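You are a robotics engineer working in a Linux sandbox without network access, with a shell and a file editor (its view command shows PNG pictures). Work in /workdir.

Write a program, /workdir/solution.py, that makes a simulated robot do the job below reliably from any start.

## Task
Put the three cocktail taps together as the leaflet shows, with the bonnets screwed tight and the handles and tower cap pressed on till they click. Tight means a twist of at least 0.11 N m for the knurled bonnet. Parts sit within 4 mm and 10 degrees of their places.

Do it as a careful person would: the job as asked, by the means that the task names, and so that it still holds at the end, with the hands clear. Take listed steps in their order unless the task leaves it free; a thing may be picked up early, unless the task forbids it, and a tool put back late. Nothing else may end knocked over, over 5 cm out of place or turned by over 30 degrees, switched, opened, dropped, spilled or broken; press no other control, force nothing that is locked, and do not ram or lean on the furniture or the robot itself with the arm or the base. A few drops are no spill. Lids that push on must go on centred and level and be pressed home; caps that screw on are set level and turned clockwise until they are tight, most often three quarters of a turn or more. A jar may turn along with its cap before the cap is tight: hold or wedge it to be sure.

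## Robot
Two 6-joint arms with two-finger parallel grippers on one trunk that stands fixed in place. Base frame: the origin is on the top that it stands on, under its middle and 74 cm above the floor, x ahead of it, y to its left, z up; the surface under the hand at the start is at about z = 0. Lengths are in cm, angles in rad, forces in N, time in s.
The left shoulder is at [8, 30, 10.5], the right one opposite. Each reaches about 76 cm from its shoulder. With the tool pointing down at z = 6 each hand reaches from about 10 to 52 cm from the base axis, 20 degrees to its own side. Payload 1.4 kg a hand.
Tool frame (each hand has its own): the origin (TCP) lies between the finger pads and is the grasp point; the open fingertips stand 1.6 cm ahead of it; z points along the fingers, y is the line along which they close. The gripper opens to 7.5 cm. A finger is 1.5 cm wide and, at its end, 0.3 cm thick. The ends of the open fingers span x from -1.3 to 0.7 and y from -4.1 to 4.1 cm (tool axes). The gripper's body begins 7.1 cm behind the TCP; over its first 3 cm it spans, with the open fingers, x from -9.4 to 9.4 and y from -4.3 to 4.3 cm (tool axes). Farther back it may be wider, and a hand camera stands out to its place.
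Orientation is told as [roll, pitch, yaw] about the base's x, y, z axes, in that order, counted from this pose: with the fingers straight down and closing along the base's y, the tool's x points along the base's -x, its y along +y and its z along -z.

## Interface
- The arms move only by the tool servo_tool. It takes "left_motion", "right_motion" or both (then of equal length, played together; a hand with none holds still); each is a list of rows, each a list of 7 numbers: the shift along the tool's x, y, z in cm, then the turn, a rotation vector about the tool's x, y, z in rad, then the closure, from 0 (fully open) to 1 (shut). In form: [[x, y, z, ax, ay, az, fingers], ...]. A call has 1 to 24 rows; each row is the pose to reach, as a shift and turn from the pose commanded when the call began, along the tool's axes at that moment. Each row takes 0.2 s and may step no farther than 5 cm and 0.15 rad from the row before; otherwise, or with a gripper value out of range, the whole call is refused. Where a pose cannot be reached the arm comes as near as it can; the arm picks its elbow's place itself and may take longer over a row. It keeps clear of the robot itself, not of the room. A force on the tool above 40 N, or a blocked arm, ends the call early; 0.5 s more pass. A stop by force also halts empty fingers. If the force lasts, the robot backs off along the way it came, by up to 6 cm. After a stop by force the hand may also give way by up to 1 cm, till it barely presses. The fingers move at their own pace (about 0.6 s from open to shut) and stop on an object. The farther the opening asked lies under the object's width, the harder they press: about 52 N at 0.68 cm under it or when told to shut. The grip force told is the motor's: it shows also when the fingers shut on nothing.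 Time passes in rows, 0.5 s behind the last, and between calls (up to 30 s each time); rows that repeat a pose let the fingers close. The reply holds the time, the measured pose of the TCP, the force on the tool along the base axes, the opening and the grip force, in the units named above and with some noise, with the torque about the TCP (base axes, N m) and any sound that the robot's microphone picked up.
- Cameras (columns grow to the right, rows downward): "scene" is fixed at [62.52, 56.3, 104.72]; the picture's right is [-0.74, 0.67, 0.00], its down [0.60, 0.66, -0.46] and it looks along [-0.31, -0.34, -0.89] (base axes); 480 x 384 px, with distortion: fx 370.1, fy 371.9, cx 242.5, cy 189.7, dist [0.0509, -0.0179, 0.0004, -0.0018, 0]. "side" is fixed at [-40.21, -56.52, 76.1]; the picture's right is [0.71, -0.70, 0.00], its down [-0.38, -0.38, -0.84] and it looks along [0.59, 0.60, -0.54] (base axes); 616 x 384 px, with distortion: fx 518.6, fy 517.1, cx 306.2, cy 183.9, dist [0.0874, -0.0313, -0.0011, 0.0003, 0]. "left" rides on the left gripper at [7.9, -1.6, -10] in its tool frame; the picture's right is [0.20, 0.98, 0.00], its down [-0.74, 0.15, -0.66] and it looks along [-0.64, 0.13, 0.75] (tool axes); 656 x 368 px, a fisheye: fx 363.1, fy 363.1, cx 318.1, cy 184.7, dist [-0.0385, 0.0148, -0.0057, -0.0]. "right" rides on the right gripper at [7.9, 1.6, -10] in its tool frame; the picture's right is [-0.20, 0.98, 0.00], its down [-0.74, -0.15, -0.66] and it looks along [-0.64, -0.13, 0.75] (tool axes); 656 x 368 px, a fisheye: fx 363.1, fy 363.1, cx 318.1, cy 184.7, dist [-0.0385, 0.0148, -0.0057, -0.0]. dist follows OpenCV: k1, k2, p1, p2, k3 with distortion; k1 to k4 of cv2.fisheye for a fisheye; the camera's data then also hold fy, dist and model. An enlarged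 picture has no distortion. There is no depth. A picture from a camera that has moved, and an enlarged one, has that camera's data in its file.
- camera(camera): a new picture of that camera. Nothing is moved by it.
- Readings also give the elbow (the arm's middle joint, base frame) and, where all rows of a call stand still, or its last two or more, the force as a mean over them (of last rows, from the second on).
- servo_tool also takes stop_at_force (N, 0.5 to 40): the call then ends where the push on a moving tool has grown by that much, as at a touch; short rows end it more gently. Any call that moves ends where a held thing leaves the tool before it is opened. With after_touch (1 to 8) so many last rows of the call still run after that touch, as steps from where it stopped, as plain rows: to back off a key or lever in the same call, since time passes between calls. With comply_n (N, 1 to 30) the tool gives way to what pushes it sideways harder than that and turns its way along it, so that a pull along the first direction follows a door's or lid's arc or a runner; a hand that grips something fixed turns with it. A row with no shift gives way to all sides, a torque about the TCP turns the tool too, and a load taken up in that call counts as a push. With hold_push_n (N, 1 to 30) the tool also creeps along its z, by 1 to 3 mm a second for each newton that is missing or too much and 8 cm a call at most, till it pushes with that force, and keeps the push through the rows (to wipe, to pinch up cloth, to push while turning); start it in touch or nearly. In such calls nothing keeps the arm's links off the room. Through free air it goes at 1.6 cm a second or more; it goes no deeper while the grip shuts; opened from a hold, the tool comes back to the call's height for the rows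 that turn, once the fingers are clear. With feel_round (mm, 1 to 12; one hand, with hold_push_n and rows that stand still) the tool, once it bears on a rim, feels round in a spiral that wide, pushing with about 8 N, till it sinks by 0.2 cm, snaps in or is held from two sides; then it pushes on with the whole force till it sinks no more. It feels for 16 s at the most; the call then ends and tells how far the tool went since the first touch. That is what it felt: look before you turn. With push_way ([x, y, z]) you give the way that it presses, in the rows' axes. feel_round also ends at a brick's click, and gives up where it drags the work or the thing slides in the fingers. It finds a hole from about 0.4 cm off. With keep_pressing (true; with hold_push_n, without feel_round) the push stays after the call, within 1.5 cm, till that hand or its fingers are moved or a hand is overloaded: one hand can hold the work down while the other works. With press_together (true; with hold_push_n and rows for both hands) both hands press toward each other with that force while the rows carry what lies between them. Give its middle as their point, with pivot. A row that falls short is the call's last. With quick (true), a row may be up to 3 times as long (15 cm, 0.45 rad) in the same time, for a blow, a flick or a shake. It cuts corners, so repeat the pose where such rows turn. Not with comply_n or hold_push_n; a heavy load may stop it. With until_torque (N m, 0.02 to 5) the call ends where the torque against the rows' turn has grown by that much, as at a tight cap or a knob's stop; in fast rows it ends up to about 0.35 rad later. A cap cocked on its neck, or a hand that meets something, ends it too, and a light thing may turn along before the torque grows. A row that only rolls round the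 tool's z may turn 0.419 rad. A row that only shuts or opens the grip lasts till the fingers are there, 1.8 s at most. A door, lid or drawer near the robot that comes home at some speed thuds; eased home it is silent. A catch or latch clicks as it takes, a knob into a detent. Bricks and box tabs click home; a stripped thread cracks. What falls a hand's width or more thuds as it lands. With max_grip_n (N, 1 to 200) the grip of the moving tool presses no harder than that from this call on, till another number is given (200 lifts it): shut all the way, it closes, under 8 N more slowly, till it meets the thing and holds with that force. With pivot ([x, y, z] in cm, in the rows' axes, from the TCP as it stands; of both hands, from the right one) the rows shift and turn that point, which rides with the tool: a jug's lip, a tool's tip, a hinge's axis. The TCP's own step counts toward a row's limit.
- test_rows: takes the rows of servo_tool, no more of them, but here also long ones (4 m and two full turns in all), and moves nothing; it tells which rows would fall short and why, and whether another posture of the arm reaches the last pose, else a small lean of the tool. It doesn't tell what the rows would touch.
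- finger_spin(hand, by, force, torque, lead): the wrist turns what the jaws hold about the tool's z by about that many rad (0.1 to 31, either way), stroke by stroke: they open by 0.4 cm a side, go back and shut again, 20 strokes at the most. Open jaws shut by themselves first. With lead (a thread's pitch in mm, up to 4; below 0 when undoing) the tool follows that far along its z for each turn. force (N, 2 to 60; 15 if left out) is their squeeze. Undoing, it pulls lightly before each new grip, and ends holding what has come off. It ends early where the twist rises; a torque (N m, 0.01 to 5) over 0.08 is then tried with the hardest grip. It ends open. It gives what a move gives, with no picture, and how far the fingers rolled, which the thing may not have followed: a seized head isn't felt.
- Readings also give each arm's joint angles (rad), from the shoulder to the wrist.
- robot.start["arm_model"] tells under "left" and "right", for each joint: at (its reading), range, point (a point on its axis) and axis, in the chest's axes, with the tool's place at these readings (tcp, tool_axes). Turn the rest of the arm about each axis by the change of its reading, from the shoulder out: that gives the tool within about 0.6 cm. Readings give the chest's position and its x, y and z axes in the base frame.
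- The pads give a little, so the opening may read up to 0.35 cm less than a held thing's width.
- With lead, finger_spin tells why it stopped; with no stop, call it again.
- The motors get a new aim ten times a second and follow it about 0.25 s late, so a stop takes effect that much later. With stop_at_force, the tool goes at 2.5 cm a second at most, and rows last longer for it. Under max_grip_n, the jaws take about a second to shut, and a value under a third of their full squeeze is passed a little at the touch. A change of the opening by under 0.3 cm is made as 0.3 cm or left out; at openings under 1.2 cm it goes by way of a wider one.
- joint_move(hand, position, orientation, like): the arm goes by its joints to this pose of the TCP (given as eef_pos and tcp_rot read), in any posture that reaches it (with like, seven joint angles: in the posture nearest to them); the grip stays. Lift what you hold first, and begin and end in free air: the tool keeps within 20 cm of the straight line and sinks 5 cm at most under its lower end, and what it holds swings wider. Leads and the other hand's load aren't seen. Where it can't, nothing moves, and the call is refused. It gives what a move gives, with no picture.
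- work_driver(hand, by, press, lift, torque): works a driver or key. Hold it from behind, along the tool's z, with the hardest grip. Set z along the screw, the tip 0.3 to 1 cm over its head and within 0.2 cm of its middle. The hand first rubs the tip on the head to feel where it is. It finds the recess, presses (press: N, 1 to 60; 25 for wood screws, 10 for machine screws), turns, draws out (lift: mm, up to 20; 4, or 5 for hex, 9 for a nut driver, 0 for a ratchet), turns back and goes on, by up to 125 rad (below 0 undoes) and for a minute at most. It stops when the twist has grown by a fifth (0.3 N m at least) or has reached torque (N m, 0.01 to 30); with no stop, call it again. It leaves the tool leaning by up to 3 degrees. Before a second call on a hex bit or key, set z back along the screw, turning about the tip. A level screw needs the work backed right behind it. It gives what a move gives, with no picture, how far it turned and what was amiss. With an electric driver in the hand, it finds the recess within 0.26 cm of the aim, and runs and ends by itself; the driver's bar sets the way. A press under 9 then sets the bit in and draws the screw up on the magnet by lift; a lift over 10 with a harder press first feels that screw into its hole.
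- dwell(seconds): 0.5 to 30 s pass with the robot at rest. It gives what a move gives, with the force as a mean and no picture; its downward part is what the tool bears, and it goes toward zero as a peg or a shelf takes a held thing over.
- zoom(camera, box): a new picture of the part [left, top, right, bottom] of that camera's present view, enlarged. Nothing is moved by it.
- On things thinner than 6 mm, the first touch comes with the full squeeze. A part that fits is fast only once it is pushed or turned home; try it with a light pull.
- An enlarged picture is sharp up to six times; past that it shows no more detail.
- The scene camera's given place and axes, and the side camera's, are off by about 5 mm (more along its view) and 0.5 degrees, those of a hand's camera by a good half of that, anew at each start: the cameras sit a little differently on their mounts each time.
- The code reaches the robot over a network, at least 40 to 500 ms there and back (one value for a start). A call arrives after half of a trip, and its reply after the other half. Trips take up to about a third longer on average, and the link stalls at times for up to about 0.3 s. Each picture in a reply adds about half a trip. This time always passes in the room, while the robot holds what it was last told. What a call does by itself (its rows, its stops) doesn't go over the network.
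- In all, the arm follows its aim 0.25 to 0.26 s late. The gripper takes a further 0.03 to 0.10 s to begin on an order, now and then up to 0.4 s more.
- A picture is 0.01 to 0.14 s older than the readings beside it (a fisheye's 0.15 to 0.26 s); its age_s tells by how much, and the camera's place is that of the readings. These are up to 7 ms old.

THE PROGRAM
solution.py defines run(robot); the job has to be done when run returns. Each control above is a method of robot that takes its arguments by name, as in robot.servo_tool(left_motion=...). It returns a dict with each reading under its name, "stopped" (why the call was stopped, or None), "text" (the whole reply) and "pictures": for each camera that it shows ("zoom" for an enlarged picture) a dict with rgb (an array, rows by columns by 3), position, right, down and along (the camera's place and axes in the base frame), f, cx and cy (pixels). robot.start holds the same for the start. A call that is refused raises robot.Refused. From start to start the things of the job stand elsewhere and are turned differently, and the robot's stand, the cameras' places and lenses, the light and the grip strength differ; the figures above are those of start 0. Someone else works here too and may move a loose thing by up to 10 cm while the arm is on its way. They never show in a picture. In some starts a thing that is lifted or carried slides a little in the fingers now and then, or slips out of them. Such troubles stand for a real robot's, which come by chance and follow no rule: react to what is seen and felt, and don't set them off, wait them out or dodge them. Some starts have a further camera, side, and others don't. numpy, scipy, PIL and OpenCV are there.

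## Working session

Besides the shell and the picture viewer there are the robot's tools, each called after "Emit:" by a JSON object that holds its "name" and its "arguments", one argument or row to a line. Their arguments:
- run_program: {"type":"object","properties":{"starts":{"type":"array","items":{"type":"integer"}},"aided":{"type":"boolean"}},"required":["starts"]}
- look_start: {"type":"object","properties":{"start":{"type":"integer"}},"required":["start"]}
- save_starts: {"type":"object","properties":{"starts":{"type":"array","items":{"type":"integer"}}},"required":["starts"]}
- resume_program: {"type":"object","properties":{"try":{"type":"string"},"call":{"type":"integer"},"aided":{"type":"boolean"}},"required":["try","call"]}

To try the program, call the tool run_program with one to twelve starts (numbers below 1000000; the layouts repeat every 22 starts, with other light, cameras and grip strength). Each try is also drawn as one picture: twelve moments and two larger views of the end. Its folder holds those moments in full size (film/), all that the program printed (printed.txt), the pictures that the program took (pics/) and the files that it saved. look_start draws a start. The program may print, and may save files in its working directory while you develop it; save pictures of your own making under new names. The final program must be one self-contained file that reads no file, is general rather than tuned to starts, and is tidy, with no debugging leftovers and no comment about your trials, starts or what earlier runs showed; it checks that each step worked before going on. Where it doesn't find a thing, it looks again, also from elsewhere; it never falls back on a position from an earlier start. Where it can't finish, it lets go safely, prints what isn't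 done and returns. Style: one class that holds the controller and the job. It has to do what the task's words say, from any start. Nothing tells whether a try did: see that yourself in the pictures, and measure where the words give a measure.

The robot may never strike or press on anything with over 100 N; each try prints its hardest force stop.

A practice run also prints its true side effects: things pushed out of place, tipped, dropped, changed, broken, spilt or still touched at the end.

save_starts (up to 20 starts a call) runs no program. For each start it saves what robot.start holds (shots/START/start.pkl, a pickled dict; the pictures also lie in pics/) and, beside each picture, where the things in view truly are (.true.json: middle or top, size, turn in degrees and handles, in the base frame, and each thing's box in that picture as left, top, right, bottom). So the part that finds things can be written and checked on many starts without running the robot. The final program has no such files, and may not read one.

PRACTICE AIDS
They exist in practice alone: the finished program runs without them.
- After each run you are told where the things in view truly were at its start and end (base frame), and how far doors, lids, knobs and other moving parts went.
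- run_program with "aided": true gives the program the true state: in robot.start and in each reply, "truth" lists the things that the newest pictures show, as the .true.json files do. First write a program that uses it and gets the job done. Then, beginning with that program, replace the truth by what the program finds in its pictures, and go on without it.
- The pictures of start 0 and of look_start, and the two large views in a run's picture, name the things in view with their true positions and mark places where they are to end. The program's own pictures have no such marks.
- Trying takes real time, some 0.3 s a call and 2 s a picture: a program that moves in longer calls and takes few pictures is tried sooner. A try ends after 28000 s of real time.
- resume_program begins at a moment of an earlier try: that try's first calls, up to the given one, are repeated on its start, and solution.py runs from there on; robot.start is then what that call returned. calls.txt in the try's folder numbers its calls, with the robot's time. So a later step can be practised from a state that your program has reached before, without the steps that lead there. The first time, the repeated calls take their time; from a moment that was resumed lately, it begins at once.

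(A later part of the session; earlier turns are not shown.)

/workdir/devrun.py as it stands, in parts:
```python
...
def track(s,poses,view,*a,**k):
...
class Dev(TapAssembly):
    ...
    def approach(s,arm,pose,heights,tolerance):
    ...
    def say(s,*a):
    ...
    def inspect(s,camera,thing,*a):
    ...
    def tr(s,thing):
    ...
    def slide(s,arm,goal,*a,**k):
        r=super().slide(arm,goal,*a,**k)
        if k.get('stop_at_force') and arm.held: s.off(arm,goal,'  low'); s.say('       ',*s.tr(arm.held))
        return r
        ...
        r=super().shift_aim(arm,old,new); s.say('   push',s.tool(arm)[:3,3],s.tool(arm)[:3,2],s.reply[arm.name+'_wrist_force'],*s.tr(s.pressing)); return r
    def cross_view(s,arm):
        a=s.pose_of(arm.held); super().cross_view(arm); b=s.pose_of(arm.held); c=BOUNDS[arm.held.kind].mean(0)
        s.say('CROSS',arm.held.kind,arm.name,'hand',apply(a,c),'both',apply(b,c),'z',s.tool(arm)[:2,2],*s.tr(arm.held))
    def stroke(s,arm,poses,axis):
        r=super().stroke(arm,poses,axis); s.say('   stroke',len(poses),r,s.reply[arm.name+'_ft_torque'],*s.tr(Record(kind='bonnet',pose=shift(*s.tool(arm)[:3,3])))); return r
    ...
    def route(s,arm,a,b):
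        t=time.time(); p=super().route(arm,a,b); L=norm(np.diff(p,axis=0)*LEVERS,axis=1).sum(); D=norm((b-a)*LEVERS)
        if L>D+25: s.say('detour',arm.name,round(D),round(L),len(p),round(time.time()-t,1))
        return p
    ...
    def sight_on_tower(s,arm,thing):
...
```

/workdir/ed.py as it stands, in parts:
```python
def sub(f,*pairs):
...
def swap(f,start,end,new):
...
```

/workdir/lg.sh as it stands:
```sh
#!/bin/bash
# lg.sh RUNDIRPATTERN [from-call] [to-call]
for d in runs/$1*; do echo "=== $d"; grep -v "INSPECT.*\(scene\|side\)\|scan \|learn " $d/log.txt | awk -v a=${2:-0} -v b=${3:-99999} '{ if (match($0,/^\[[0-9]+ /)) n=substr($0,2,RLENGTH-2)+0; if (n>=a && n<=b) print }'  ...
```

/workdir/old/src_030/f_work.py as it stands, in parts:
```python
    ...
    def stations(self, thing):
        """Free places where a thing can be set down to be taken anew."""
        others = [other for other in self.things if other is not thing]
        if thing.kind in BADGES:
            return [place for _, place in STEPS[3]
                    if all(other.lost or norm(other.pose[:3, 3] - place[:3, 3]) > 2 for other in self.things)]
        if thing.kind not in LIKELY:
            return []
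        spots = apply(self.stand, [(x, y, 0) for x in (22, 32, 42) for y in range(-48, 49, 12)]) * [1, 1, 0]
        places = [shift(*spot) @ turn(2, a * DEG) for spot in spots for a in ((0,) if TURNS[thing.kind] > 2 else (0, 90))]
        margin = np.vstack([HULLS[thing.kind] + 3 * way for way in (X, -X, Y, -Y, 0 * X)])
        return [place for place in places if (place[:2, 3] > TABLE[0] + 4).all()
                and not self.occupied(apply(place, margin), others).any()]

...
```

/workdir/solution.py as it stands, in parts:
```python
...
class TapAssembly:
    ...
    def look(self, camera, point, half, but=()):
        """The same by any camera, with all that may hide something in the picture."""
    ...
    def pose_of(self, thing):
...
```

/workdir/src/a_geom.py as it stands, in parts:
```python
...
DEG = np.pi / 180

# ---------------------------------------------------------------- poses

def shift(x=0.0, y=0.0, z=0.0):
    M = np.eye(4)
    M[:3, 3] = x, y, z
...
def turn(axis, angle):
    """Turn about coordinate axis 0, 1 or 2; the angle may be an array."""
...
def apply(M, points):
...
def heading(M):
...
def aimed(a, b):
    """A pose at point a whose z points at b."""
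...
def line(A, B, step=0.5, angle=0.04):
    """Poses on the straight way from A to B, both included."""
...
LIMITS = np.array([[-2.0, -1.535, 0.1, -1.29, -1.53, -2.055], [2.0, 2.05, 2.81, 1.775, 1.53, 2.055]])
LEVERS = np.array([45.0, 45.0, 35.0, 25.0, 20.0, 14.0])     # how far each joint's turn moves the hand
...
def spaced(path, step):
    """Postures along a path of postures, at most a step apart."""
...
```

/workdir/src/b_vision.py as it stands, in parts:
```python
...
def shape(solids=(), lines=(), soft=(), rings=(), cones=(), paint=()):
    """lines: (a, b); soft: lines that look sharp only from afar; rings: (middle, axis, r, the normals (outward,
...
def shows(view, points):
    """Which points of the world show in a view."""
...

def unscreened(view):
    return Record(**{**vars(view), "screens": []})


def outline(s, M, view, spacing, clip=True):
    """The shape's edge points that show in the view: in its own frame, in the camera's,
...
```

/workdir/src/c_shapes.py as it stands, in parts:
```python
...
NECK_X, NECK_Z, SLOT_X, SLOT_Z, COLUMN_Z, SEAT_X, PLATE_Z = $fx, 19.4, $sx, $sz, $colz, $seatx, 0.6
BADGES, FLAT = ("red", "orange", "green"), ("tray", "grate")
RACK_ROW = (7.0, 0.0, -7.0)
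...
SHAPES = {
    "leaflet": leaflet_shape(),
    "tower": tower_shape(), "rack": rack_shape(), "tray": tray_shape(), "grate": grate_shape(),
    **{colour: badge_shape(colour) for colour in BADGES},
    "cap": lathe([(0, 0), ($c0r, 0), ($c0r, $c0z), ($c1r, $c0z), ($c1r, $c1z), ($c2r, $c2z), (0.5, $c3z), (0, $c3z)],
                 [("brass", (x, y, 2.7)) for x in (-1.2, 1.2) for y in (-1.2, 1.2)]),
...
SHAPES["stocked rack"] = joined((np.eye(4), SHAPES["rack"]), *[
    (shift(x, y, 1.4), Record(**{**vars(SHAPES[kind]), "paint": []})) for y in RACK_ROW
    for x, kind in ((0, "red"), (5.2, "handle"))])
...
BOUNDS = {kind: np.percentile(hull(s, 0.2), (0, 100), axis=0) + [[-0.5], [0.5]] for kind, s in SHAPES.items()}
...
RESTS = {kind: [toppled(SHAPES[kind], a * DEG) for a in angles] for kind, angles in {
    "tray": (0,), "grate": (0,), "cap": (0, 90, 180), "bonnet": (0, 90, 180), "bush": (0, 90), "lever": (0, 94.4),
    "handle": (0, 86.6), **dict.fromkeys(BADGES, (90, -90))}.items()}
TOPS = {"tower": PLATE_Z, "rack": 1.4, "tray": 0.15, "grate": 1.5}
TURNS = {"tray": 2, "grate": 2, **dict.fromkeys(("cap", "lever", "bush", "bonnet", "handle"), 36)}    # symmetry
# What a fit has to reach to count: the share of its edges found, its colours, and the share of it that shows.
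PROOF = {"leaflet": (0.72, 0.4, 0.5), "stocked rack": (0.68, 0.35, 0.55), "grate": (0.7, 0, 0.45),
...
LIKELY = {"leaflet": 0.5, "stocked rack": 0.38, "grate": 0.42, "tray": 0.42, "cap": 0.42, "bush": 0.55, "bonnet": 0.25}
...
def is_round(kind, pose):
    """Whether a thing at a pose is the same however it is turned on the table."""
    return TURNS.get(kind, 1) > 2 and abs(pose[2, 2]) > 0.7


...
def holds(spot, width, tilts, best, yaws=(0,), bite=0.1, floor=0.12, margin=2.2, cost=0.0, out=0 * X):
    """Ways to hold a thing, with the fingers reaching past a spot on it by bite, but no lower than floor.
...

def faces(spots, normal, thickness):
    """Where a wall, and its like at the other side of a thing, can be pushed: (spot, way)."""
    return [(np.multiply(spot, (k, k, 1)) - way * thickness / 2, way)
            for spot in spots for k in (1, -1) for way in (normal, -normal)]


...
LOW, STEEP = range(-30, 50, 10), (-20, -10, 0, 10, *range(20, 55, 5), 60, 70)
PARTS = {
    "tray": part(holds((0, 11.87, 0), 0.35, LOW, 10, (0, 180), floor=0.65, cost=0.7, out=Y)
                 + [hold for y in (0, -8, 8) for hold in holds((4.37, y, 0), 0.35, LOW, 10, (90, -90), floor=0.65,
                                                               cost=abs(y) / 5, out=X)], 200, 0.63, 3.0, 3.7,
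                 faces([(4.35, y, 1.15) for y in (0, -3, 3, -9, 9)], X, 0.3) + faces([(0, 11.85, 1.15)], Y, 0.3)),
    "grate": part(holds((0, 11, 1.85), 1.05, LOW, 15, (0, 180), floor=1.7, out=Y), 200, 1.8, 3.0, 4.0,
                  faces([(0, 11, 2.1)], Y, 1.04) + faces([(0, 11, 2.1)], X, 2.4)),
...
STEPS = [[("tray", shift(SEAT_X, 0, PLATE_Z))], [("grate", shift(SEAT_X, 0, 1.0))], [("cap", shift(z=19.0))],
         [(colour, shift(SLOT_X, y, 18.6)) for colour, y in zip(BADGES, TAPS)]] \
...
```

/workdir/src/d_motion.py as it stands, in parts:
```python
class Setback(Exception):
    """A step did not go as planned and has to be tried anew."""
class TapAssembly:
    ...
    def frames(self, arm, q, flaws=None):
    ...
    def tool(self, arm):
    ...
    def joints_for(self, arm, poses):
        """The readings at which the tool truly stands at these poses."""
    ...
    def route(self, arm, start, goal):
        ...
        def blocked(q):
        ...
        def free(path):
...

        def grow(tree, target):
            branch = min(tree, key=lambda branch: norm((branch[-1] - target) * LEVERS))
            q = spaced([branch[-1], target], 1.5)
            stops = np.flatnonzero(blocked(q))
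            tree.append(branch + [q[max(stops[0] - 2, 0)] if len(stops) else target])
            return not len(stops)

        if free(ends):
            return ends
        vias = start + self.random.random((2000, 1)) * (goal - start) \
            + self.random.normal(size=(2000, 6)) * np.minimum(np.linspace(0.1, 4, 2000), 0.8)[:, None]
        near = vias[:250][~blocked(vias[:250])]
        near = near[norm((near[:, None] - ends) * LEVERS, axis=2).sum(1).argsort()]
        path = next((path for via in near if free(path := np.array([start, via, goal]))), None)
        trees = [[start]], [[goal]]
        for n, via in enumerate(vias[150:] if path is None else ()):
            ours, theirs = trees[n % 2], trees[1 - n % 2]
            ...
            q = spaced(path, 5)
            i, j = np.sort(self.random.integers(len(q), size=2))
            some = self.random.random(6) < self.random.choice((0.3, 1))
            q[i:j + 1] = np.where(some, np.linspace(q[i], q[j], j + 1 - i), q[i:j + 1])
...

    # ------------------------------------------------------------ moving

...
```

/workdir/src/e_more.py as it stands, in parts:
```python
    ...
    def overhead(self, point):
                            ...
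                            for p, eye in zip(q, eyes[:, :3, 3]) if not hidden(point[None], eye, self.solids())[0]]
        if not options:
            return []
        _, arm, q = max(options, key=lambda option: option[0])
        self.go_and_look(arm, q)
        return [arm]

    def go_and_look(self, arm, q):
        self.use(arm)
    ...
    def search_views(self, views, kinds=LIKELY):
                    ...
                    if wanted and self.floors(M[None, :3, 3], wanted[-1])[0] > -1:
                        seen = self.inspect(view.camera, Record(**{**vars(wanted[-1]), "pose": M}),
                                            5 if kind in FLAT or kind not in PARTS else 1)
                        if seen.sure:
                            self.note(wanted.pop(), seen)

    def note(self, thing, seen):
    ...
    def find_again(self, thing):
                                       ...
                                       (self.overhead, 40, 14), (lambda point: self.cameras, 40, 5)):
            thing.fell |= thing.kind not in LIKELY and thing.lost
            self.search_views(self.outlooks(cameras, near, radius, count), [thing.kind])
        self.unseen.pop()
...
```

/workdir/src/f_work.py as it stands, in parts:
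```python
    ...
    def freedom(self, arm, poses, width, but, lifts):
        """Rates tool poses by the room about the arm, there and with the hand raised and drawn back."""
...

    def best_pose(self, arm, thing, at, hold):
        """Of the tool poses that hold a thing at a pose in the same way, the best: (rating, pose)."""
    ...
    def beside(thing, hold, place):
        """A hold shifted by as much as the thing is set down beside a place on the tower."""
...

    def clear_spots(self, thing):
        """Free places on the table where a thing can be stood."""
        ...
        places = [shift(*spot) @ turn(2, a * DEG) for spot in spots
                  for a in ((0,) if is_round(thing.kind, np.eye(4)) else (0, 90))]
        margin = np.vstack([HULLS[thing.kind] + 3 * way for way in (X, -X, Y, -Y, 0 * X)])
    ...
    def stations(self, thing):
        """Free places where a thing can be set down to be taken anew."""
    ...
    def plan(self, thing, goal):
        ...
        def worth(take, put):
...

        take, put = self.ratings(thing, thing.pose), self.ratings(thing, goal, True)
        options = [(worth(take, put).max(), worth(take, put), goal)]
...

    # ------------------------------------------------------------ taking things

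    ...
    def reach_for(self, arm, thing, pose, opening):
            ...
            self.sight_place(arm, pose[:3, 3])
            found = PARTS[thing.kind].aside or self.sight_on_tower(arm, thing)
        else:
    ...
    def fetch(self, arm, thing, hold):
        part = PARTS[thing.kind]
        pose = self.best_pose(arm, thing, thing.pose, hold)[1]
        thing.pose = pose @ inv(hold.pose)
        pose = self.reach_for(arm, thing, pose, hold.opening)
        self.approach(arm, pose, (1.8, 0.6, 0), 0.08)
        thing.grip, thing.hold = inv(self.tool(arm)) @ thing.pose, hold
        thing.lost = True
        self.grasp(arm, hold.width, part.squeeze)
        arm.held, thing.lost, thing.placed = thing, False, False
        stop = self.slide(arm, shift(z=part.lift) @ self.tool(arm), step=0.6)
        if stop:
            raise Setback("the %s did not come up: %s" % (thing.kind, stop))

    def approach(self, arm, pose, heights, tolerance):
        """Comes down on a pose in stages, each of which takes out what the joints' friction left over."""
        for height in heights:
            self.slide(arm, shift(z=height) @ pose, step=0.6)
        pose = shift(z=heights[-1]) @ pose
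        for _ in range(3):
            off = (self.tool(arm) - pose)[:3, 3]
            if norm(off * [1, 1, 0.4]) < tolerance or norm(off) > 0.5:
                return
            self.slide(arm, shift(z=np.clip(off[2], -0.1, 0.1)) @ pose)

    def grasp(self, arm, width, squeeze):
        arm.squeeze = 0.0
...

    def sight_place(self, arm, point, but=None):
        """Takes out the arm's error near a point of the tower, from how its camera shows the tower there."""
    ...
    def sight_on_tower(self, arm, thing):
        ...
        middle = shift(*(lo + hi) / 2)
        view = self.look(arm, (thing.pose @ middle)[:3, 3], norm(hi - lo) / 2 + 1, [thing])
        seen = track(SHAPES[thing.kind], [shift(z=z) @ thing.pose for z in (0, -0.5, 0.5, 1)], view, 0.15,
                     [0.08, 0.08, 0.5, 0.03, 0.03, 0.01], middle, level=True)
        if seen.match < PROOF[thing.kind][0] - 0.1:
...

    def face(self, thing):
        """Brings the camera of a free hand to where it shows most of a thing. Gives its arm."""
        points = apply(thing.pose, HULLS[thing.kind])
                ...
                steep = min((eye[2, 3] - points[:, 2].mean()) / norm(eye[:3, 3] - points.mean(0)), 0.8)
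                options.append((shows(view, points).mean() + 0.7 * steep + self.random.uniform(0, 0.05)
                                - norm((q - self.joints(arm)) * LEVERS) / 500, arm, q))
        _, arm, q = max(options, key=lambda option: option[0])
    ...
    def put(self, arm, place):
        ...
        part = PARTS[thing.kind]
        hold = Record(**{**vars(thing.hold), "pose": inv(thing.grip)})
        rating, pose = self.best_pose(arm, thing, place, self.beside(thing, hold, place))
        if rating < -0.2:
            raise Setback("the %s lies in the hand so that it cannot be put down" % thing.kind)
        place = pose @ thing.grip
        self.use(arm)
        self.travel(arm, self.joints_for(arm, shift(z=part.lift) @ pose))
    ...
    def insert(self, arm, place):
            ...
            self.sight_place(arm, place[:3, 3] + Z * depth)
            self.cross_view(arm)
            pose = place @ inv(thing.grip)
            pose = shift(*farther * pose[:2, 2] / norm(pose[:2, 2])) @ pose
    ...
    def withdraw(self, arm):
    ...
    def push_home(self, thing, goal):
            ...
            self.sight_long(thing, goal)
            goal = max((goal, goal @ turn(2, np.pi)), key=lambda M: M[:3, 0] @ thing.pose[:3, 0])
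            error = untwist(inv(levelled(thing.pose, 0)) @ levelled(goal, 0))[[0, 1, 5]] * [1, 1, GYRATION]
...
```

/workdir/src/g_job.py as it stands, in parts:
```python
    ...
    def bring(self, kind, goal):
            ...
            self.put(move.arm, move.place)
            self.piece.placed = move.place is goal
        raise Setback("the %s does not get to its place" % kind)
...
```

```bash
cd /workdir && cat show.py; python3 show.py r031_start1 c4 w400 n 316 320 323 327 2>&1 | tail -3; W=175 ./lg.sh 031_start0 | grep "CROSS\|low off\|SEEN\|snap\|thud" | grep -A1 -B0 CROSS | grep -v "^--" | cut -c1-150
```

```text
import sys
from dev import *
def pics(run):
    L=pickle.load(open(run+'/log.pkl','rb')); zs=[e[0] for e in L['log'] if e[1]=='zoom']
    fs=sorted(glob.glob(run+'/pics/*_zoom.png'))[-len(zs):]
    return L,dict(zip(zs,fs))
def load(f):
    j=json.load(open(f[:-4]+'.json')); j['rgb']=cv2.imread(f)[:,:,::-1]; v=make_view(j); return v
if __name__=='__main__':
    a=sys.argv[1:]; run=lastrun()
    if a and a[0].startswith('r'): run=glob.glob('/workdir/runs/%03d*'%int(a[0][1:]))[0] if '_' not in a[0] else '/workdir/runs/'+a[0][1:]; a=a[1:]
    cols=3; w=520; raw=False
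    while a and a[0][0] in 'cwx':
        if a[0][0]=='c': cols=int(a[0][1:])
        elif a[0][0]=='w': w=int(a[0][1:])
        else: raw=True
        a=a[1:]
    L,P=pics(run); ims=[]; want=[]
    for x in a:
        if '-' in x: lo,hi=map(int,x.split('-')); want+=[n for n in P if lo<=n<=hi]
        else: want.append(int(x))
    for n in (want or P):
        v=load(P[n]); k=w/max(v.size); im=cv2.resize((255*(cv2.imread(P[n])/255)**.75).astype(np.uint8),None,fx=k,fy=k,interpolation=cv2.INTER_AREA if k<1 else cv2.INTER_CUBIC); t=str(n)
        for F in L['fits']:
            if F['n']==n and not raw:
                v.pose=F['C']; v.screens=F['screens']; draw(F['s'],F['M'],v,im,k,spacing=7/k,col=(0,255,0) if F['match']>.6 else (0,0,255)); t+=' %s %.2f'%(F['who'][:7],F['match'])
        cv2.putText(im,t[:60],(4,16),0,.5,(0,255,255),1); ims.append(im)
    tile(ims,'/workdir/view/a.png',cols)
    else: want.append(int(x))
                      ~~~^^^
ValueError: invalid literal for int() with base 10: 'n'
[159 306s] CROSS cap left hand [-0.02 -0.01 22. ] both [0.12 -0.06 21.9 ] z [0.36 -0.21] true [39.2, 10.5, 21.8] [20.3, 23.3] -120.0 1
[162 313s] low off mm [1.4 -0.5 3.8] deg [-0.8 -1. 0.1] F [1.8, -1.9, 8.2] T [0.1, 0.09, 0.01] w 5.29 51.5
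[195 362s] CROSS red right hand [-4.93 -7.89 23.94] both [-5.03 -7.88 23.99] z [0.74 -0. ] true [34.3, 2.6, 23.9] [20.7, 27.2] -90.0 2
[198 368s] low off mm [-0.3 -0.3 2.9] deg [0. 0.2 0.3] F [0.3, 3.3, 4.0] T [0.0, 0.1, 0.04] w 4.9 36.4
[216 396s] CROSS red left hand [-4.83 7.55 24.49] both [-4.83 7.55 24.49] z [0.64 0. ] true [34.5, 18.1, 24.5] [21.2, 27.7] -91.0 1
[222 406s] low off mm [-0.7 -0.4 2.5] deg [-0.3 -0.6 0.2] F [-1.0, -0.3, 6.8] T [0.04, 0.13, 0.01] w 4.9 36.3
[240 435s] CROSS orange right hand [-5.05 0.26 23.85] both [-5.2 0.28 23.89] z [0.84 0.05] true [34.1, 10.8, 23.9] [20.6, 27.2] -89.0 2
[243 440s] low off mm [-0.3 -0.2 2.5] deg [0.2 -0.4 -0.1] F [-0.6, 3.4, 5.2] T [-0.06, 0.12, 0.01] w 4.9 36.1
[261 471s] CROSS green left hand [-4.84 -7.67 23.96] both [-4.93 -7.69 24.01] z [0.63 -0. ] true [34.4, 2.8, 24.0] [20.7, 27.2] -91.0 1
[264 477s] low off mm [-0.7 0.8 2.5] deg [-0.3 -0.3 0.1] F [-0.5, -1.7, 6.7] T [0.07, 0.09, 0.01] w 4.9 36.3
[286 508s] CROSS lever left hand [-10.12 7.74 22.62] both [-10.32 7.82 22.78] z [0.41 -0.24] true [29.2, 18.2, 22.5] [20.2, 24.8] -125.0 0
[289 514s] low off mm [0.1 -0.6 21.1] deg [-0.1 -0.5 -0.1] F [-1.2, 1.1, -1.8] T [0.01, 0.03, -0.01] w 0.67 45.5
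[298 524s] CROSS lever left hand [-10.04 7.9 22.47] both [-9.92 7.86 22.37] z [0.41 -0.24] true [29.3, 18.4, 22.4] [20.1, 24.7] -125.0 1
[301 531s] low off mm [-0.5 0.6 2.6] deg [-0.2 -0.6 0.3] F [-0.6, -1.1, 0.8] T [0.01, 0.03, 0.03] w 0.67 45.1
[322 562s] CROSS bush left hand [-10.24 7.94 23.55] both [-10.21 7.92 23.53] z [0.36 -0.21] true [29.0, 18.5, 23.5] [23.0, 24.0] -34.0 1
[326 570s] low off mm [0.9 -0.4 2.2] deg [0.1 -0.1 -0.3] F [0.9, -0.6, 4.4] T [0.04, 0.05, -0.01] w 1.79 22.6
[346 601s] CROSS bonnet left hand [-10.28 7.79 24.33] both [-10.37 7.83 24.4 ] z [0.36 -0.21] true [28.9, 18.4, 24.4] [23.2, 25.5] -41.0 1
[349 609s] low off mm [0.1 -0.2 5.9] deg [-0.2 -0.9 -0.1] F [-2.8, 0.5, -0.9] T [-0.01, 0.0, -0.03] w 2.76 36.1
[431 800s] CROSS handle right hand [-10.26 7.69 26.75] both [-10.26 7.69 26.75] z [0.4 0.7] true [49.8, -9.0, 5.5] [1.4, 9.6] -86.0 0
[434 806s] low off mm [-0.3 -0.1 3.5] deg [0.4 -0.1 -0.1] F [0.0, 0.3, 3.5] T [-0.08, 0.04, 0.04] w 2.28 51.9
[462 848s] CROSS lever right hand [-10.13 0.36 22.57] both [-10.09 0.42 22.53] z [0.27 0.48] true [29.2, 10.9, 22.5] [20.2, 24.8] -51.0 1
[465 854s] low off mm [-0.5 0.7 2.4] deg [0.7 -0.1 -0.1] F [-0.6, -1.5, 1.5] T [0.04, -0.03, -0.01] w 0.69 46.5
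[482 881s] CROSS lever right hand [-10.17 -7.95 22.32] both [-10.16 -7.94 22.3 ] z [0.31 0.37] true [29.2, 2.5, 22.3] [19.9, 24.6] -50.0 2
[485 888s] low off mm [0.2 0.1 2.6] deg [0.5 -0.6 0. ] F [1.4, 2.0, 6.2] T [0.02, 0.03, -0.03] w 0.69 36.8
[503 916s] CROSS bush right hand [-10.15 -0.05 23.73] both [-10.23 -0.15 23.77] z [0.31 0.55] true [29.1, 10.3, 23.7] [23.2, 24.2] -118.0 1
[509 927s] low off mm [0.2 0.3 2.9] deg [0.4 -0.3 0. ] F [0.5, 1.3, 4.1] T [-0.09, 0.04, 0.0] w 1.79 24.0
[532 966s] CROSS bush left hand [-10.21 -7.62 23.6 ] both [-10.3 -7.54 23.64] z [0.41 -0.49] true [28.9, 3.1, 23.6] [23.1, 24.1] -73.0 1
[538 977s] low off mm [-0.5 -0.6 2.3] deg [-0.3 -0.3 0. ] F [0.8, -0.1, 4.7] T [0.04, 0.08, 0.01] w 1.68 22.4
[557 1012s] CROSS bonnet right hand [-10.04 0.03 24.04] both [-10.13 -0.09 24.09] z [0.32 0.55] true [29.3, 18.3, 19.7] [18.6, 20.8] -42.0 0
[560 1020s] low off mm [1.8 1.3 5. ] deg [0.8 -0.6 0. ] F [1.1, 0.7, 5.3] T [-0.13, -0.01, -0.01] w 2.78 36.0
[687 1280s] CROSS bonnet left hand [-10.19 -7.75 24.34] both [-10.2 -7.74 24.34] z [0.41 -0.49] true [29.0, 2.9, 24.3] [23.2, 25.4] -23.0 1
[690 1288s] low off mm [1.7 -2.6 6.4] deg [-0.9 -0.8 0. ] F [-0.4, 1.4, -1.3] T [-0.04, -0.04, -0.01] w 2.81 36.5
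[777 1485s] CROSS handle right hand [-10.17 -0.05 27.02] both [-10.15 -0.03 27. ] z [0.37 0.6 ] true [29.2, 10.5, 27.0] [22.9, 31.1] -41.0 1
[782 1494s] low off mm [-0.1 0.6 3.4] deg [0.3 -0.4 0.4] F [0.9, 1.6, 4.8] T [-0.14, 0.05, -0.01] w 2.28 52.3
[812 1538s] CROSS handle right hand [-10.16 -7.78 27.39] both [-10.14 -7.76 27.38] z [0.41 0.48] true [29.2, 2.8, 27.3] [23.2, 31.5] -61.0 1
[815 1544s] low off mm [0.1 -0.5 3.7] deg [0.6 -0.5 -0. ] F [0.4, -0.2, 6.0] T [-0.12, 0.13, -0.02] w 2.28 52.1
```

```bash
cd /workdir && python3 show.py r031_start1 c4 w400 316 320 323 327 2>&1 | tail -3; W=175 ./lg.sh 031_start0 | grep "SEEN bonnet\|stroke\|snap\|thud\|STEP\|pressed" | cut -c1-130 | awk '/stroke/{n++; if(n>2&&$0!~/True/)next} /STEP/{n=0} {print}' | tail -52
```

```text
[54 82s] STEP tray [-12.1 0. 0.6]
[107 198s] STEP grate [-12.1 0. 1. ]
[146 282s] STEP cap [0. 0. 19.]
[176 330s] > {} ['heard: snap']
[178 333s] pressed true [39.3, 10.5, 20.5] [19.0, 21.9] -120.0 0
[178 333s] STEP red [-4.79 7.8 18.6 ]
[227 410s] STEP orange [-4.79 0. 18.6 ]
[248 444s] STEP green [-4.79 -7.8 18.6 ]
[269 482s] STEP lever [-10.03 7.8 17.8 ]
[306 534s] STEP bush [-10.03 7.8 19.4 ]
[331 575s] STEP bonnet [-10.03 7.8 19.1 ]
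[354 612s] SEEN bonnet True [-9.87 7.69 18.97] [-0.5 -1.2 -30. ] tilt 1.31 true [29.3, 18.3, 20.2] [19.1, 21.3] -42.0 0
[357 618s] SEEN bonnet True [-9.82 7.93 19.03] [-0.1 0. -0. ] tilt 0.06 true [29.3, 18.3, 20.2] [19.1, 21.3] -42.0 0
[362 629s] stroke 14 (np.int64(13), False) [0.01, -0.04, 0.04] true [29.3, 18.3, 20.1] [19.0, 21.2] -139.0 0
[366 641s] stroke 14 (np.int64(13), False) [0.08, -0.03, 0.06] true [29.3, 18.3, 20.1] [19.0, 21.2] 123.0 0
[407 759s] stroke 14 (np.int64(2), True) [0.06, 0.05, 0.3] true [29.3, 18.3, 19.7] [18.6, 20.8] -42.0 0
[412 768s] stroke 14 (np.int64(0), True) [0.1, 0.08, 0.22] true [29.3, 18.3, 19.7] [18.6, 20.8] -42.0 0
[417 772s] SEEN bonnet True [-9.85 7.9 18.57] [-0.2 0. -0. ] tilt 0.21 true [29.3, 18.3, 19.7] [18.6, 20.8] -42.0 0
[417 772s] STEP handle [-10.03 7.8 20.9 ]
[447 821s] > {} ['heard: snap']
[449 825s] pressed true [49.8, -9.0, 5.5] [1.4, 9.6] -86.0 0
[449 825s] STEP lever [-10.03 0. 17.8 ]
[470 858s] STEP lever [-10.03 -7.8 17.8 ]
[490 891s] STEP bush [-10.03 0. 19.4 ]
[514 931s] STEP bush [-10.03 -7.8 19.4 ]
[543 981s] STEP bonnet [-10.03 0. 19.1 ]
[565 1024s] SEEN bonnet True [-9.92 0.17 18.98] [0.6 -0.5 60. ] tilt 0.74 true [29.3, 18.3, 19.7] [18.6, 20.8] -42.0 0
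[568 1027s] SEEN bonnet True [-10.03 0.09 19.02] [0.1 0.3 0. ] tilt 0.33 true [29.3, 18.3, 19.7] [18.6, 20.8] -42.0 0
[572 1037s] stroke 8 (np.int64(7), False) [-0.02, 0.08, 0.08] true [29.3, 18.3, 19.7] [18.6, 20.8] -42.0 0
[576 1046s] stroke 8 (np.int64(7), False) [0.01, 0.07, 0.06] true [29.3, 18.3, 19.7] [18.6, 20.8] -42.0 0
[661 1233s] stroke 8 (np.int64(4), True) [0.16, 0.14, 0.32] true [29.3, 18.3, 19.7] [18.6, 20.8] -42.0 0
[666 1242s] stroke 8 (np.int64(0), True) [-0.09, 0.2, 0.42] true [29.3, 18.3, 19.7] [18.6, 20.8] -42.0 0
[671 1246s] SEEN bonnet True [-10.01 0.12 18.56] [0.1 -0.1 -0. ] tilt 0.14 true [29.3, 18.3, 19.7] [18.6, 20.8] -42.0 0
[671 1246s] STEP bonnet [-10.03 -7.8 19.1 ]
[695 1292s] SEEN bonnet True [-9.82 -7.99 18.99] [-0.6 -1. -50. ] tilt 1.14 true [29.3, 2.7, 20.2] [19.1, 21.3] -31.0 0
[699 1303s] SEEN bonnet True [-10.01 -7.65 19.01] [0.1 0.3 0. ] tilt 0.35 true [29.3, 2.7, 20.2] [19.1, 21.3] -31.0 0
[704 1316s] stroke 13 (np.int64(12), False) [0.08, -0.14, 0.05] true [29.3, 2.7, 20.1] [19.0, 21.2] -120.0 0
[709 1328s] stroke 13 (np.int64(12), False) [0.2, -0.15, 0.02] true [29.3, 2.7, 20.1] [19.0, 21.2] 148.0 0
[754 1443s] stroke 13 (np.int64(10), True) [0.03, 0.11, 0.28] true [29.3, 2.7, 19.7] [18.6, 20.8] -31.0 0
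[759 1454s] stroke 13 (np.int64(2), True) [-0.08, 0.17, 0.31] true [29.3, 2.7, 19.7] [18.6, 20.8] -31.0 0
[764 1460s] SEEN bonnet True [-10.02 -7.65 18.59] [0.2 0.2 -0. ] tilt 0.32 true [29.3, 2.7, 19.7] [18.6, 20.8] -31.0 0
[764 1460s] STEP handle [-10.03 0. 20.9 ]
[796 1512s] > {} ['heard: snap']
[798 1516s] pressed true [29.3, 10.5, 25.0] [20.9, 29.1] -41.0 0
[798 1516s] STEP handle [-10.03 -7.8 20.9 ]
[832 1566s] > {} ['heard: snap']
[834 1571s] pressed true [29.3, 2.7, 25.0] [20.9, 29.1] -61.0 0
```

View /workdir/view/a.png

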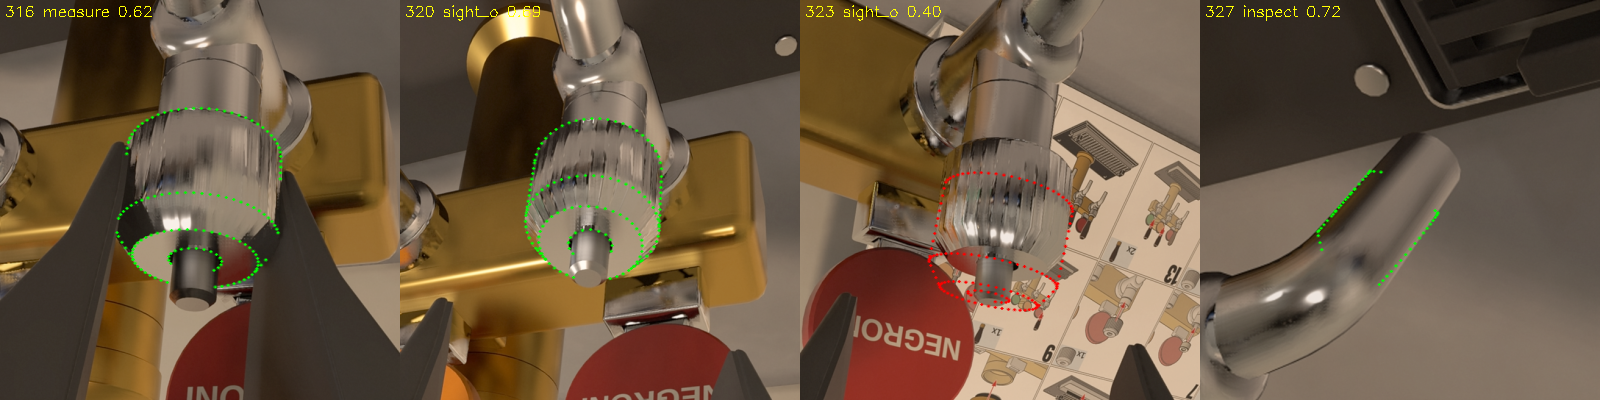

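```bash
cd /workdir && python3 sp.py ur=0.935 ur3=0.935 ur2=0.896 uh=0.492 nr=1.427 nr2=1.088 nh=0.46 c0r=2.195 c1r=2.665 c2r=1.775 dr=2.478 >/dev/null; cat > e1.py <<'E'
from ed import sub, swap
sub('src/c_shapes.py',
('''TURNS = {"tray": 2, "grate": 2, **dict.fromkeys(("cap", "lever", "bush", "bonnet", "handle"), 36)}    # symmetry
''',''),
('''BADGES, FLAT = ("red", "orange", "green"), ("tray", "grate")''','''BADGES, FLAT, ROUND = ("red", "orange", "green"), ("tray", "grate"), ("cap", "lever", "bush", "bonnet", "handle")'''),
('''    return TURNS.get(kind, 1) > 2 and abs(pose[2, 2]) > 0.7
''','''    return kind in ROUND and abs(pose[2, 2]) > 0.7


def alike(kind, pose):
    """The poses at which a thing lies as it does at the given one."""
    count = 36 if kind in ROUND else 2 if kind in FLAT else 1
    return pose @ turn(2, np.arange(count) * 2 * np.pi / count)


def altered(record, **changes):
    return Record(**{**vars(record), **changes})
'''),
('''**dict.fromkeys(BADGES, (90, -90))''','''**dict.fromkeys(BADGES, (0, 90, -90))'''),
('''def faces(spots, normal, thickness):''','''def both_sides(ways):
    return ways + [altered(hold, pose=turn(2, np.pi) @ hold.pose, out=-hold.out) for hold in ways]


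def faces(spots, normal, thickness):'''),
('''    "tray": part(holds((0, 11.87, 0), 0.35, LOW, 10, (0, 180), floor=0.65, cost=0.7, out=Y)
                 + [hold for y in (0, -8, 8) for hold in holds((4.37, y, 0), 0.35, LOW, 10, (90, -90), floor=0.65,
                                                               cost=abs(y) / 5, out=X)], 200, 0.63, 3.0, 3.7,
''','''    "tray": part(both_sides(holds((0, 11.87, 0), 0.35, LOW, 10, (0, 180), floor=0.95, cost=0.5, out=Y)
                            + [hold for y in (0, -8, 8) for hold in holds(
                                (4.37, y, 0), 0.35, LOW, 10, (90, -90), floor=0.95, cost=abs(y) / 5, out=X)]),
                 200, 0.63, 3.0, 3.7,
'''),
('''part(holds((0, 11, 1.85), 1.05, LOW, 15, (0, 180), floor=1.7, out=Y), 200''','''part(both_sides(holds((0, 11, 1.85), 1.05, LOW, 15, (0, 180), floor=1.7, out=Y)), 200'''),
('''Record(**{**vars(SHAPES[kind]), "paint": []})''','''altered(SHAPES[kind], paint=[])'''))
sub('src/c_shapes.py',('''

def altered(record, **changes):
    return Record(**{**vars(record), **changes})
''',''))
sub('src/a_geom.py',('''

# ---------------------------------------------------------------- poses
''','''

def altered(record, **changes):
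    return Record(**{**vars(record), **changes})


# ---------------------------------------------------------------- poses
'''))
sub('src/b_vision.py',('''def unscreened(view):
    return Record(**{**vars(view), "screens": []})


''',''),('unscreened(view)','altered(view, screens=[])'))
sub('src/e_more.py',('unscreened(view)','altered(view, screens=[])'),
('''Record(**{**vars(wanted[-1]), "pose": M})''','''altered(wanted[-1], pose=M)'''),
('''                        if seen.sure:
                            self.note(wanted.pop(), seen)
''','''                        if seen.sure and (not wanted[-1].fell or self.confirm(wanted[-1], seen)):
                            self.note(wanted.pop(), seen)
                        elif seen.sure:
                            break

    def confirm(self, thing, seen):
        """Whether a fallen thing shows at the same place from elsewhere, and is not the rim of the tray's seat."""
        off = inv(STEPS[0][0][1]) @ seen.pose
        if thing.kind == "tray" and norm(off[:2, 3]) < 2.5 and abs(off[0, 0]) > 0.99:
            return False
        found = altered(thing, pose=seen.pose)
        again = self.inspect(self.face(found, seen.view.pose[:3, 3]), found, 0.8)
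        near = norm((again.pose - seen.pose) @ np.r_[BOUNDS[thing.kind].mean(0), 1]) < (2 if thing.kind in FLAT else 1.2)
        seen.pose = again.pose
        return again.sure and near
'''),
('''        if thing.kind not in LIKELY''' if False else '''            thing.fell |= thing.kind not in LIKELY and thing.lost
''','''            thing.fell |= thing.kind not in LIKELY and thing.lost
'''))
swap('src/d_motion.py','''        if free(ends):
''','''    # ------------------------------------------------------------ moving''','''        def effort(path):
            """The length of a way; where it raises or tips a load, it counts more."""
            q = spaced(path, 4)
            toll = np.ones(len(q))
            if arm.held:
                load = self.frames(arm, q)[6] @ arm.held.grip
                toll += np.maximum(load[:, 2, 3] - load[[0, -1], 2, 3].max() - 3, 0) / 4 \\
                    + 3 * norm(load[:, :3, 2] - load[-1, :3, 2], axis=1)
            return norm(np.diff(q, axis=0) * LEVERS, axis=1) @ (toll[1:] + toll[:-1])

        if free(ends):
            return ends
        vias = self.scatter(arm, ends)
        near = vias[:400][~blocked(vias[:400])]
        path = next(filter(free, sorted((np.array([start, via, goal]) for via in near), key=effort)[:100]), None)
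        trees = [[start]], [[goal]]
        for n, via in enumerate(vias[150:] if path is None else ()):
            ours, theirs = trees[n % 2], trees[1 - n % 2]
            grow(ours, np.clip(via, *LIMITS))
            if grow(theirs, ours[-1][-1]):
                path = np.array(trees[0][-1] + trees[1][-1][-2::-1])
                break
        if path is None:
            raise Setback("no free way for the %s arm" % arm.name)
        least = effort(path)
        for _ in range(min(40 * len(path) - 80, 300)):         # takes out detours, of all joints or of some
            q = spaced(path, 5)
            i, j = np.sort(self.random.choice(len(q), 2, replace=False))
            some = self.random.random(6) < self.random.choice((0.3, 1))
            part = np.where(some, np.linspace(q[i], q[j], j + 1 - i), q[i:j + 1])
            if len(near) and self.random.random() < 0.4:
                part = np.array([q[i], self.random.choice(near), q[j]])
            other = np.vstack([q[:i], part, q[j + 1:]])
            if effort(other) < 0.98 * least and free(part):
                path, least = other, effort(other)
        return path

    def scatter(self, arm, ends, count=2000):
        """Postures ever more widely about the way between two. At first, a load is only shifted and turned level."""
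        share, noise = self.random.random((count, 1)), self.random.normal(size=(count, 6))
        noise *= np.minimum(np.linspace(0.1, 4, count), 0.8)[:, None]
        vias = ends[0] + share * (ends[1] - ends[0]) + noise
        if arm.held:
            A, B = self.frames(arm, ends)[6] @ arm.held.grip
            way = line(A, B)
            way = way[(share[:, 0] * len(way)).astype(int)]
            loads = turn(2, 1.5 * noise[:, 3]) @ way
            loads[:, :3, 3] = way[:, :3, 3] + noise[:, :3] * [14, 14, 6] + 3 * Z
            level = self.joints_for(arm, loads @ inv(arm.held.grip))
            ok = np.isfinite(level).all(1) & (np.arange(count) < count / 2)
            vias[ok] = level[ok]
        return vias

''')
swap('src/f_work.py','''    def best_pose(self''','''    def clear_spots''','''    def grips(self, arm, thing, at, holds, setting=False):
        """For each hold, the rating and the pose of the best way to apply it to a thing at a pose."""
        part = PARTS[thing.kind]
        ats = alike(thing.kind, at) if thing.kind in ROUND else at[None]
        aside = setting and part.aside and at[2, 3] > 0.3
        poses = np.array([ats @ shift(*(part.aside * hold.out + part.depth * Z) * bool(aside)) @ hold.pose
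                          for hold in holds])
        openings, ratings = np.array([hold.opening for hold in holds]), np.zeros(poses.shape[:2])
        for opening in np.unique(openings):
            same = openings == opening
            ratings[same] = self.freedom(arm, np.vstack(poses[same]), opening, [thing],
                                         [(0, 0), (part.lift, 0), (2, 3)]).reshape(-1, len(ats))
        return ratings.max(1), poses[np.arange(len(holds)), ratings.argmax(1)]

    def ratings(self, thing, at, setting=False):
        return np.array([self.grips(arm, thing, at, PARTS[thing.kind].holds, setting)[0] for arm in self.arms])

''')
swap('src/f_work.py','''        take, put = self.ratings(thing, thing.pose)''','''    # ------------------------------------------------------------ taking''','''        def option(table, place, then=np.inf):
            table = table - 0.4 * abs(heading(inv(thing.pose) @ place)) * (thing.kind in FLAT)
            i, j = np.unravel_index(table.argmax(), table.shape)
            return Record(value=min(table.max(), then), thing=thing, arm=self.arms[i], hold=holds[j], place=place,
                          final=then == np.inf)

        goals = alike(thing.kind, goal) if thing.kind in FLAT else [goal]
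        take, puts = self.ratings(thing, thing.pose), [self.ratings(thing, place, True) for place in goals]
        options = [option(worth(take, put), place) for put, place in zip(puts, goals)]
        if max(option.value for option in options) < 1.2 and min(take.max(), np.max(puts)) > 0:
            for place in self.stations(thing):
                there = self.ratings(thing, place)
                options.append(option(worth(take, there) - 1.2, place, worth(there, np.max(puts, 0)).max() - 1.2))
        return max(options, key=lambda option: option.value)

''')
sub('src/f_work.py',
('''else (0, 90))]''','''else range(0, 360, 90))]'''),
('''            found = PARTS[thing.kind].aside or self.sight_on_tower(arm, thing)''','''            found = thing.placed or self.sight_on_tower(arm, thing)'''),
('''        pose = self.best_pose(arm, thing, thing.pose, hold)[1]
''','''        pose = self.grips(arm, thing, thing.pose, [hold])[1][0]
'''),
('''        self.approach(arm, pose, (1.8, 0.6, 0), 0.08)
        thing.grip, thing.hold = inv(self.tool(arm)) @ thing.pose, hold
        thing.lost = True
''','''        thing.lost = True
        self.approach(arm, pose, (1.8, 0.6, 0), 0.08)
        thing.grip, thing.hold = inv(self.tool(arm)) @ thing.pose, hold
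'''),
('''        stop = self.slide(arm, shift(z=part.lift) @ self.tool(arm), step=0.6)
        if stop:
            raise Setback("the %s did not come up: %s" % (thing.kind, stop))
''','''        if self.slide(arm, shift(z=part.lift) @ self.tool(arm), step=0.5, stop_at_force=22):
            arm.held, thing.lost, thing.fell = None, True, True
            raise Setback("the %s did not come up" % thing.kind)
'''),
('''        for height in heights:
            self.slide(arm, shift(z=height) @ pose, step=0.6)
        pose = shift(z=heights[-1]) @ pose
''','''        for height in heights:
            if self.slide(arm, shift(z=height) @ pose, step=0.5, stop_at_force=14):
                height = self.tool(arm)[2, 3] - pose[2, 3] + 0.2
                if height > heights[-1] + 0.9 and arm.held is None:
                    self.withdraw(arm)
                    raise Setback("something is in the %s hand's way" % arm.name)
                self.slide(arm, shift(z=height) @ pose)
                break
        pose = shift(z=height) @ pose
'''),
('''        view = self.look(arm, (thing.pose @ middle)[:3, 3], norm(hi - lo) / 2 + 1, [thing])
        seen = track(SHAPES[thing.kind], [shift(z=z) @ thing.pose for z in (0, -0.5, 0.5, 1)], view, 0.15,
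                     [0.08, 0.08, 0.5, 0.03, 0.03, 0.01], middle, level=True)''',
'''        view = self.look(arm, (thing.pose @ middle)[:3, 3], norm(hi - lo) / 2 + 2.5, [thing])
        seen = track(SHAPES[thing.kind], [shift(z=z) @ thing.pose for z in (0, -0.4, 0.4, 1)], view, 0.3,
                     [0.12, 0.12, 0.5, 0.04, 0.04, 0.01], middle, level=True)'''),
('''    def face(self, thing):
        """Brings the camera of a free hand to where it shows most of a thing. Gives its arm."""''',
'''    def face(self, thing, before=None):
        """Brings the camera of a free hand to where it shows most of a thing, away from where a camera was before.
        Gives its arm."""'''),
('''                options.append((shows(view, points).mean() + 0.7 * steep + self.random.uniform(0, 0.05)
''','''                anew = 0 if before is None else min(norm(aimed(points.mean(0), before)[:3, 2]
                                                         - aimed(points.mean(0), eye[:3, 3])[:3, 2]), 0.5)
                options.append((shows(view, points).mean() + 0.7 * steep + anew + self.random.uniform(0, 0.05)
'''),
('''        _, arm, q = max(options, key=lambda option: option[0])
        self.go_and_look(arm, q)
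        return arm

    def sight_long''','''        if not options:
            raise Setback("no hand's camera gets to face the %s" % thing.kind)
        _, arm, q = max(options, key=lambda option: option[0])
        self.go_and_look(arm, q)
        return arm

    def sight_long'''),
('''        hold = Record(**{**vars(thing.hold), "pose": inv(thing.grip)})
        rating, pose = self.best_pose(arm, thing, place, self.beside(thing, hold, place))
        if rating < -0.2:
            raise Setback("the %s lies in the hand so that it cannot be put down" % thing.kind)
        place = pose @ thing.grip
''','''        place = self.grips(arm, thing, place, [thing.hold], True)[1][0] @ inv(thing.hold.pose)
        pose = place @ inv(thing.grip)
'''),
('''        hold = Record(**{**vars(thing.hold), "pose": inv(thing.grip)})
        pose = max((self.best_pose(arm, thing, place, hold) for place in self.clear_spots(thing)),
                   key=lambda option: option[0])[1]
''','''        hold = altered(thing.hold, pose=inv(thing.grip))
        pose = max((self.grips(arm, thing, place @ rest, [hold]) for place in self.clear_spots(thing)
                    for rest in RESTS[thing.kind]), key=lambda option: option[0][0])[1][0]
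'''),
('''            self.cross_view(arm)
''',''),
('''            goal = max((goal, goal @ turn(2, np.pi)), key''','''            goal = max(alike(thing.kind, goal), key'''),
)
swap('src/f_work.py','''    def cross_view''','''    def sight_place''','')
sub('src/g_job.py',('move.place is goal','move.final'))
swap('devrun.py','''    def cross_view''','''    def stroke''','''    def sight_place(s,arm,*a):
        super().sight_place(arm,*a)
        if arm.held and arm.held.kind not in FLAT: s.say('CROSS',arm.held.kind,arm.name,'hand',apply(inv(s.stand)@s.pose_of(arm.held),BOUNDS[arm.held.kind].mean(0)),'z',s.tool(arm)[:2,2],*s.tr(arm.held))
''')
sub('devrun.py',('''        if L>D+25: s.say('detour',arm.name,round(D),round(L),len(p),round(time.time()-t,1))''',
'''        if arm.held:
            P=s.frames(arm,spaced(p,3))[6]@arm.held.grip; s.say('carry',arm.held.kind,round(D),round(L),'top',P[:,2,3].max(),'tilt',np.arccos(P[:,2,2].min())/DEG,'cpu',round(time.time()-t,1))
        elif L>D+50 or time.time()-t>8: s.say('detour',arm.name,round(D),round(L),len(p),round(time.time()-t,1))'''),
('''        if k.get('stop_at_force') and arm.held:''','''        if k.get('stop_at_force',99)<=10 and arm.held:'''))
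E
python3 e1.py && python3 build.py devrun.py x6.py && grep -n "TURNS\|best_pose\|beside" solution.py | head; cat study.py | head -50
```

```text
1942 lines
688:    """depth: how far it goes in. lift: how far it is raised to be carried. aside: how far beside its place
1599:        """Prods the tray or the grate till it sinks into its place. Where it lies beside that, it is lined up first."""
from dev import *
TW=pickle.load(open('towers.pkl','rb'))
def world(S):
    T=load_class(); d=T(Record(start=pickle.load(open(f'shots/{S}/start.pkl','rb')))); d.stand=inv(levelled(TW[S],0))
    th=[t for t in truths(S,d.stand) if t.kind in('tray','grate','cap','bush','bonnet','rack')]; R=th[-1].pose
    for c,y in RACK_ROW.items():
        th+=[Record(kind=c,pose=R@shift(0,y,1.4)),Record(kind='lever',pose=R@shift(-5.2,y,.5)),Record(kind='handle',pose=R@shift(5.2,y,1.4))]
    d.things=[Record(kind='tower',pose=np.eye(4))]+th+[Record(kind='leaflet',pose=shift(14,29,0))]
    d.room=[np.array([[-1.0,0,0,-TABLE[1][0]]]),np.array([[0,-1.0,0,-TABLE[1][1]]])]+moved(d.stand,[cone(4.5,0,4.5,12),cone(3,0,3,120)]+[s for y in (30,-30) for s in moved(shift(6,y),[cone(5.5,0,5.5,14.5)])])
    return d
def H(spot,point,tilt,yaw): return shift(*spot)@pointing(tilt,yaw)@shift(-point[0],0,-point[1])
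def rate(d,arm,t,at,hold,turns,width,lifts):
    poses=at@turn(2,np.arange(turns)*2*np.pi/turns)@hold; return d.freedom(arm,poses,width,[t],lifts).max()
```

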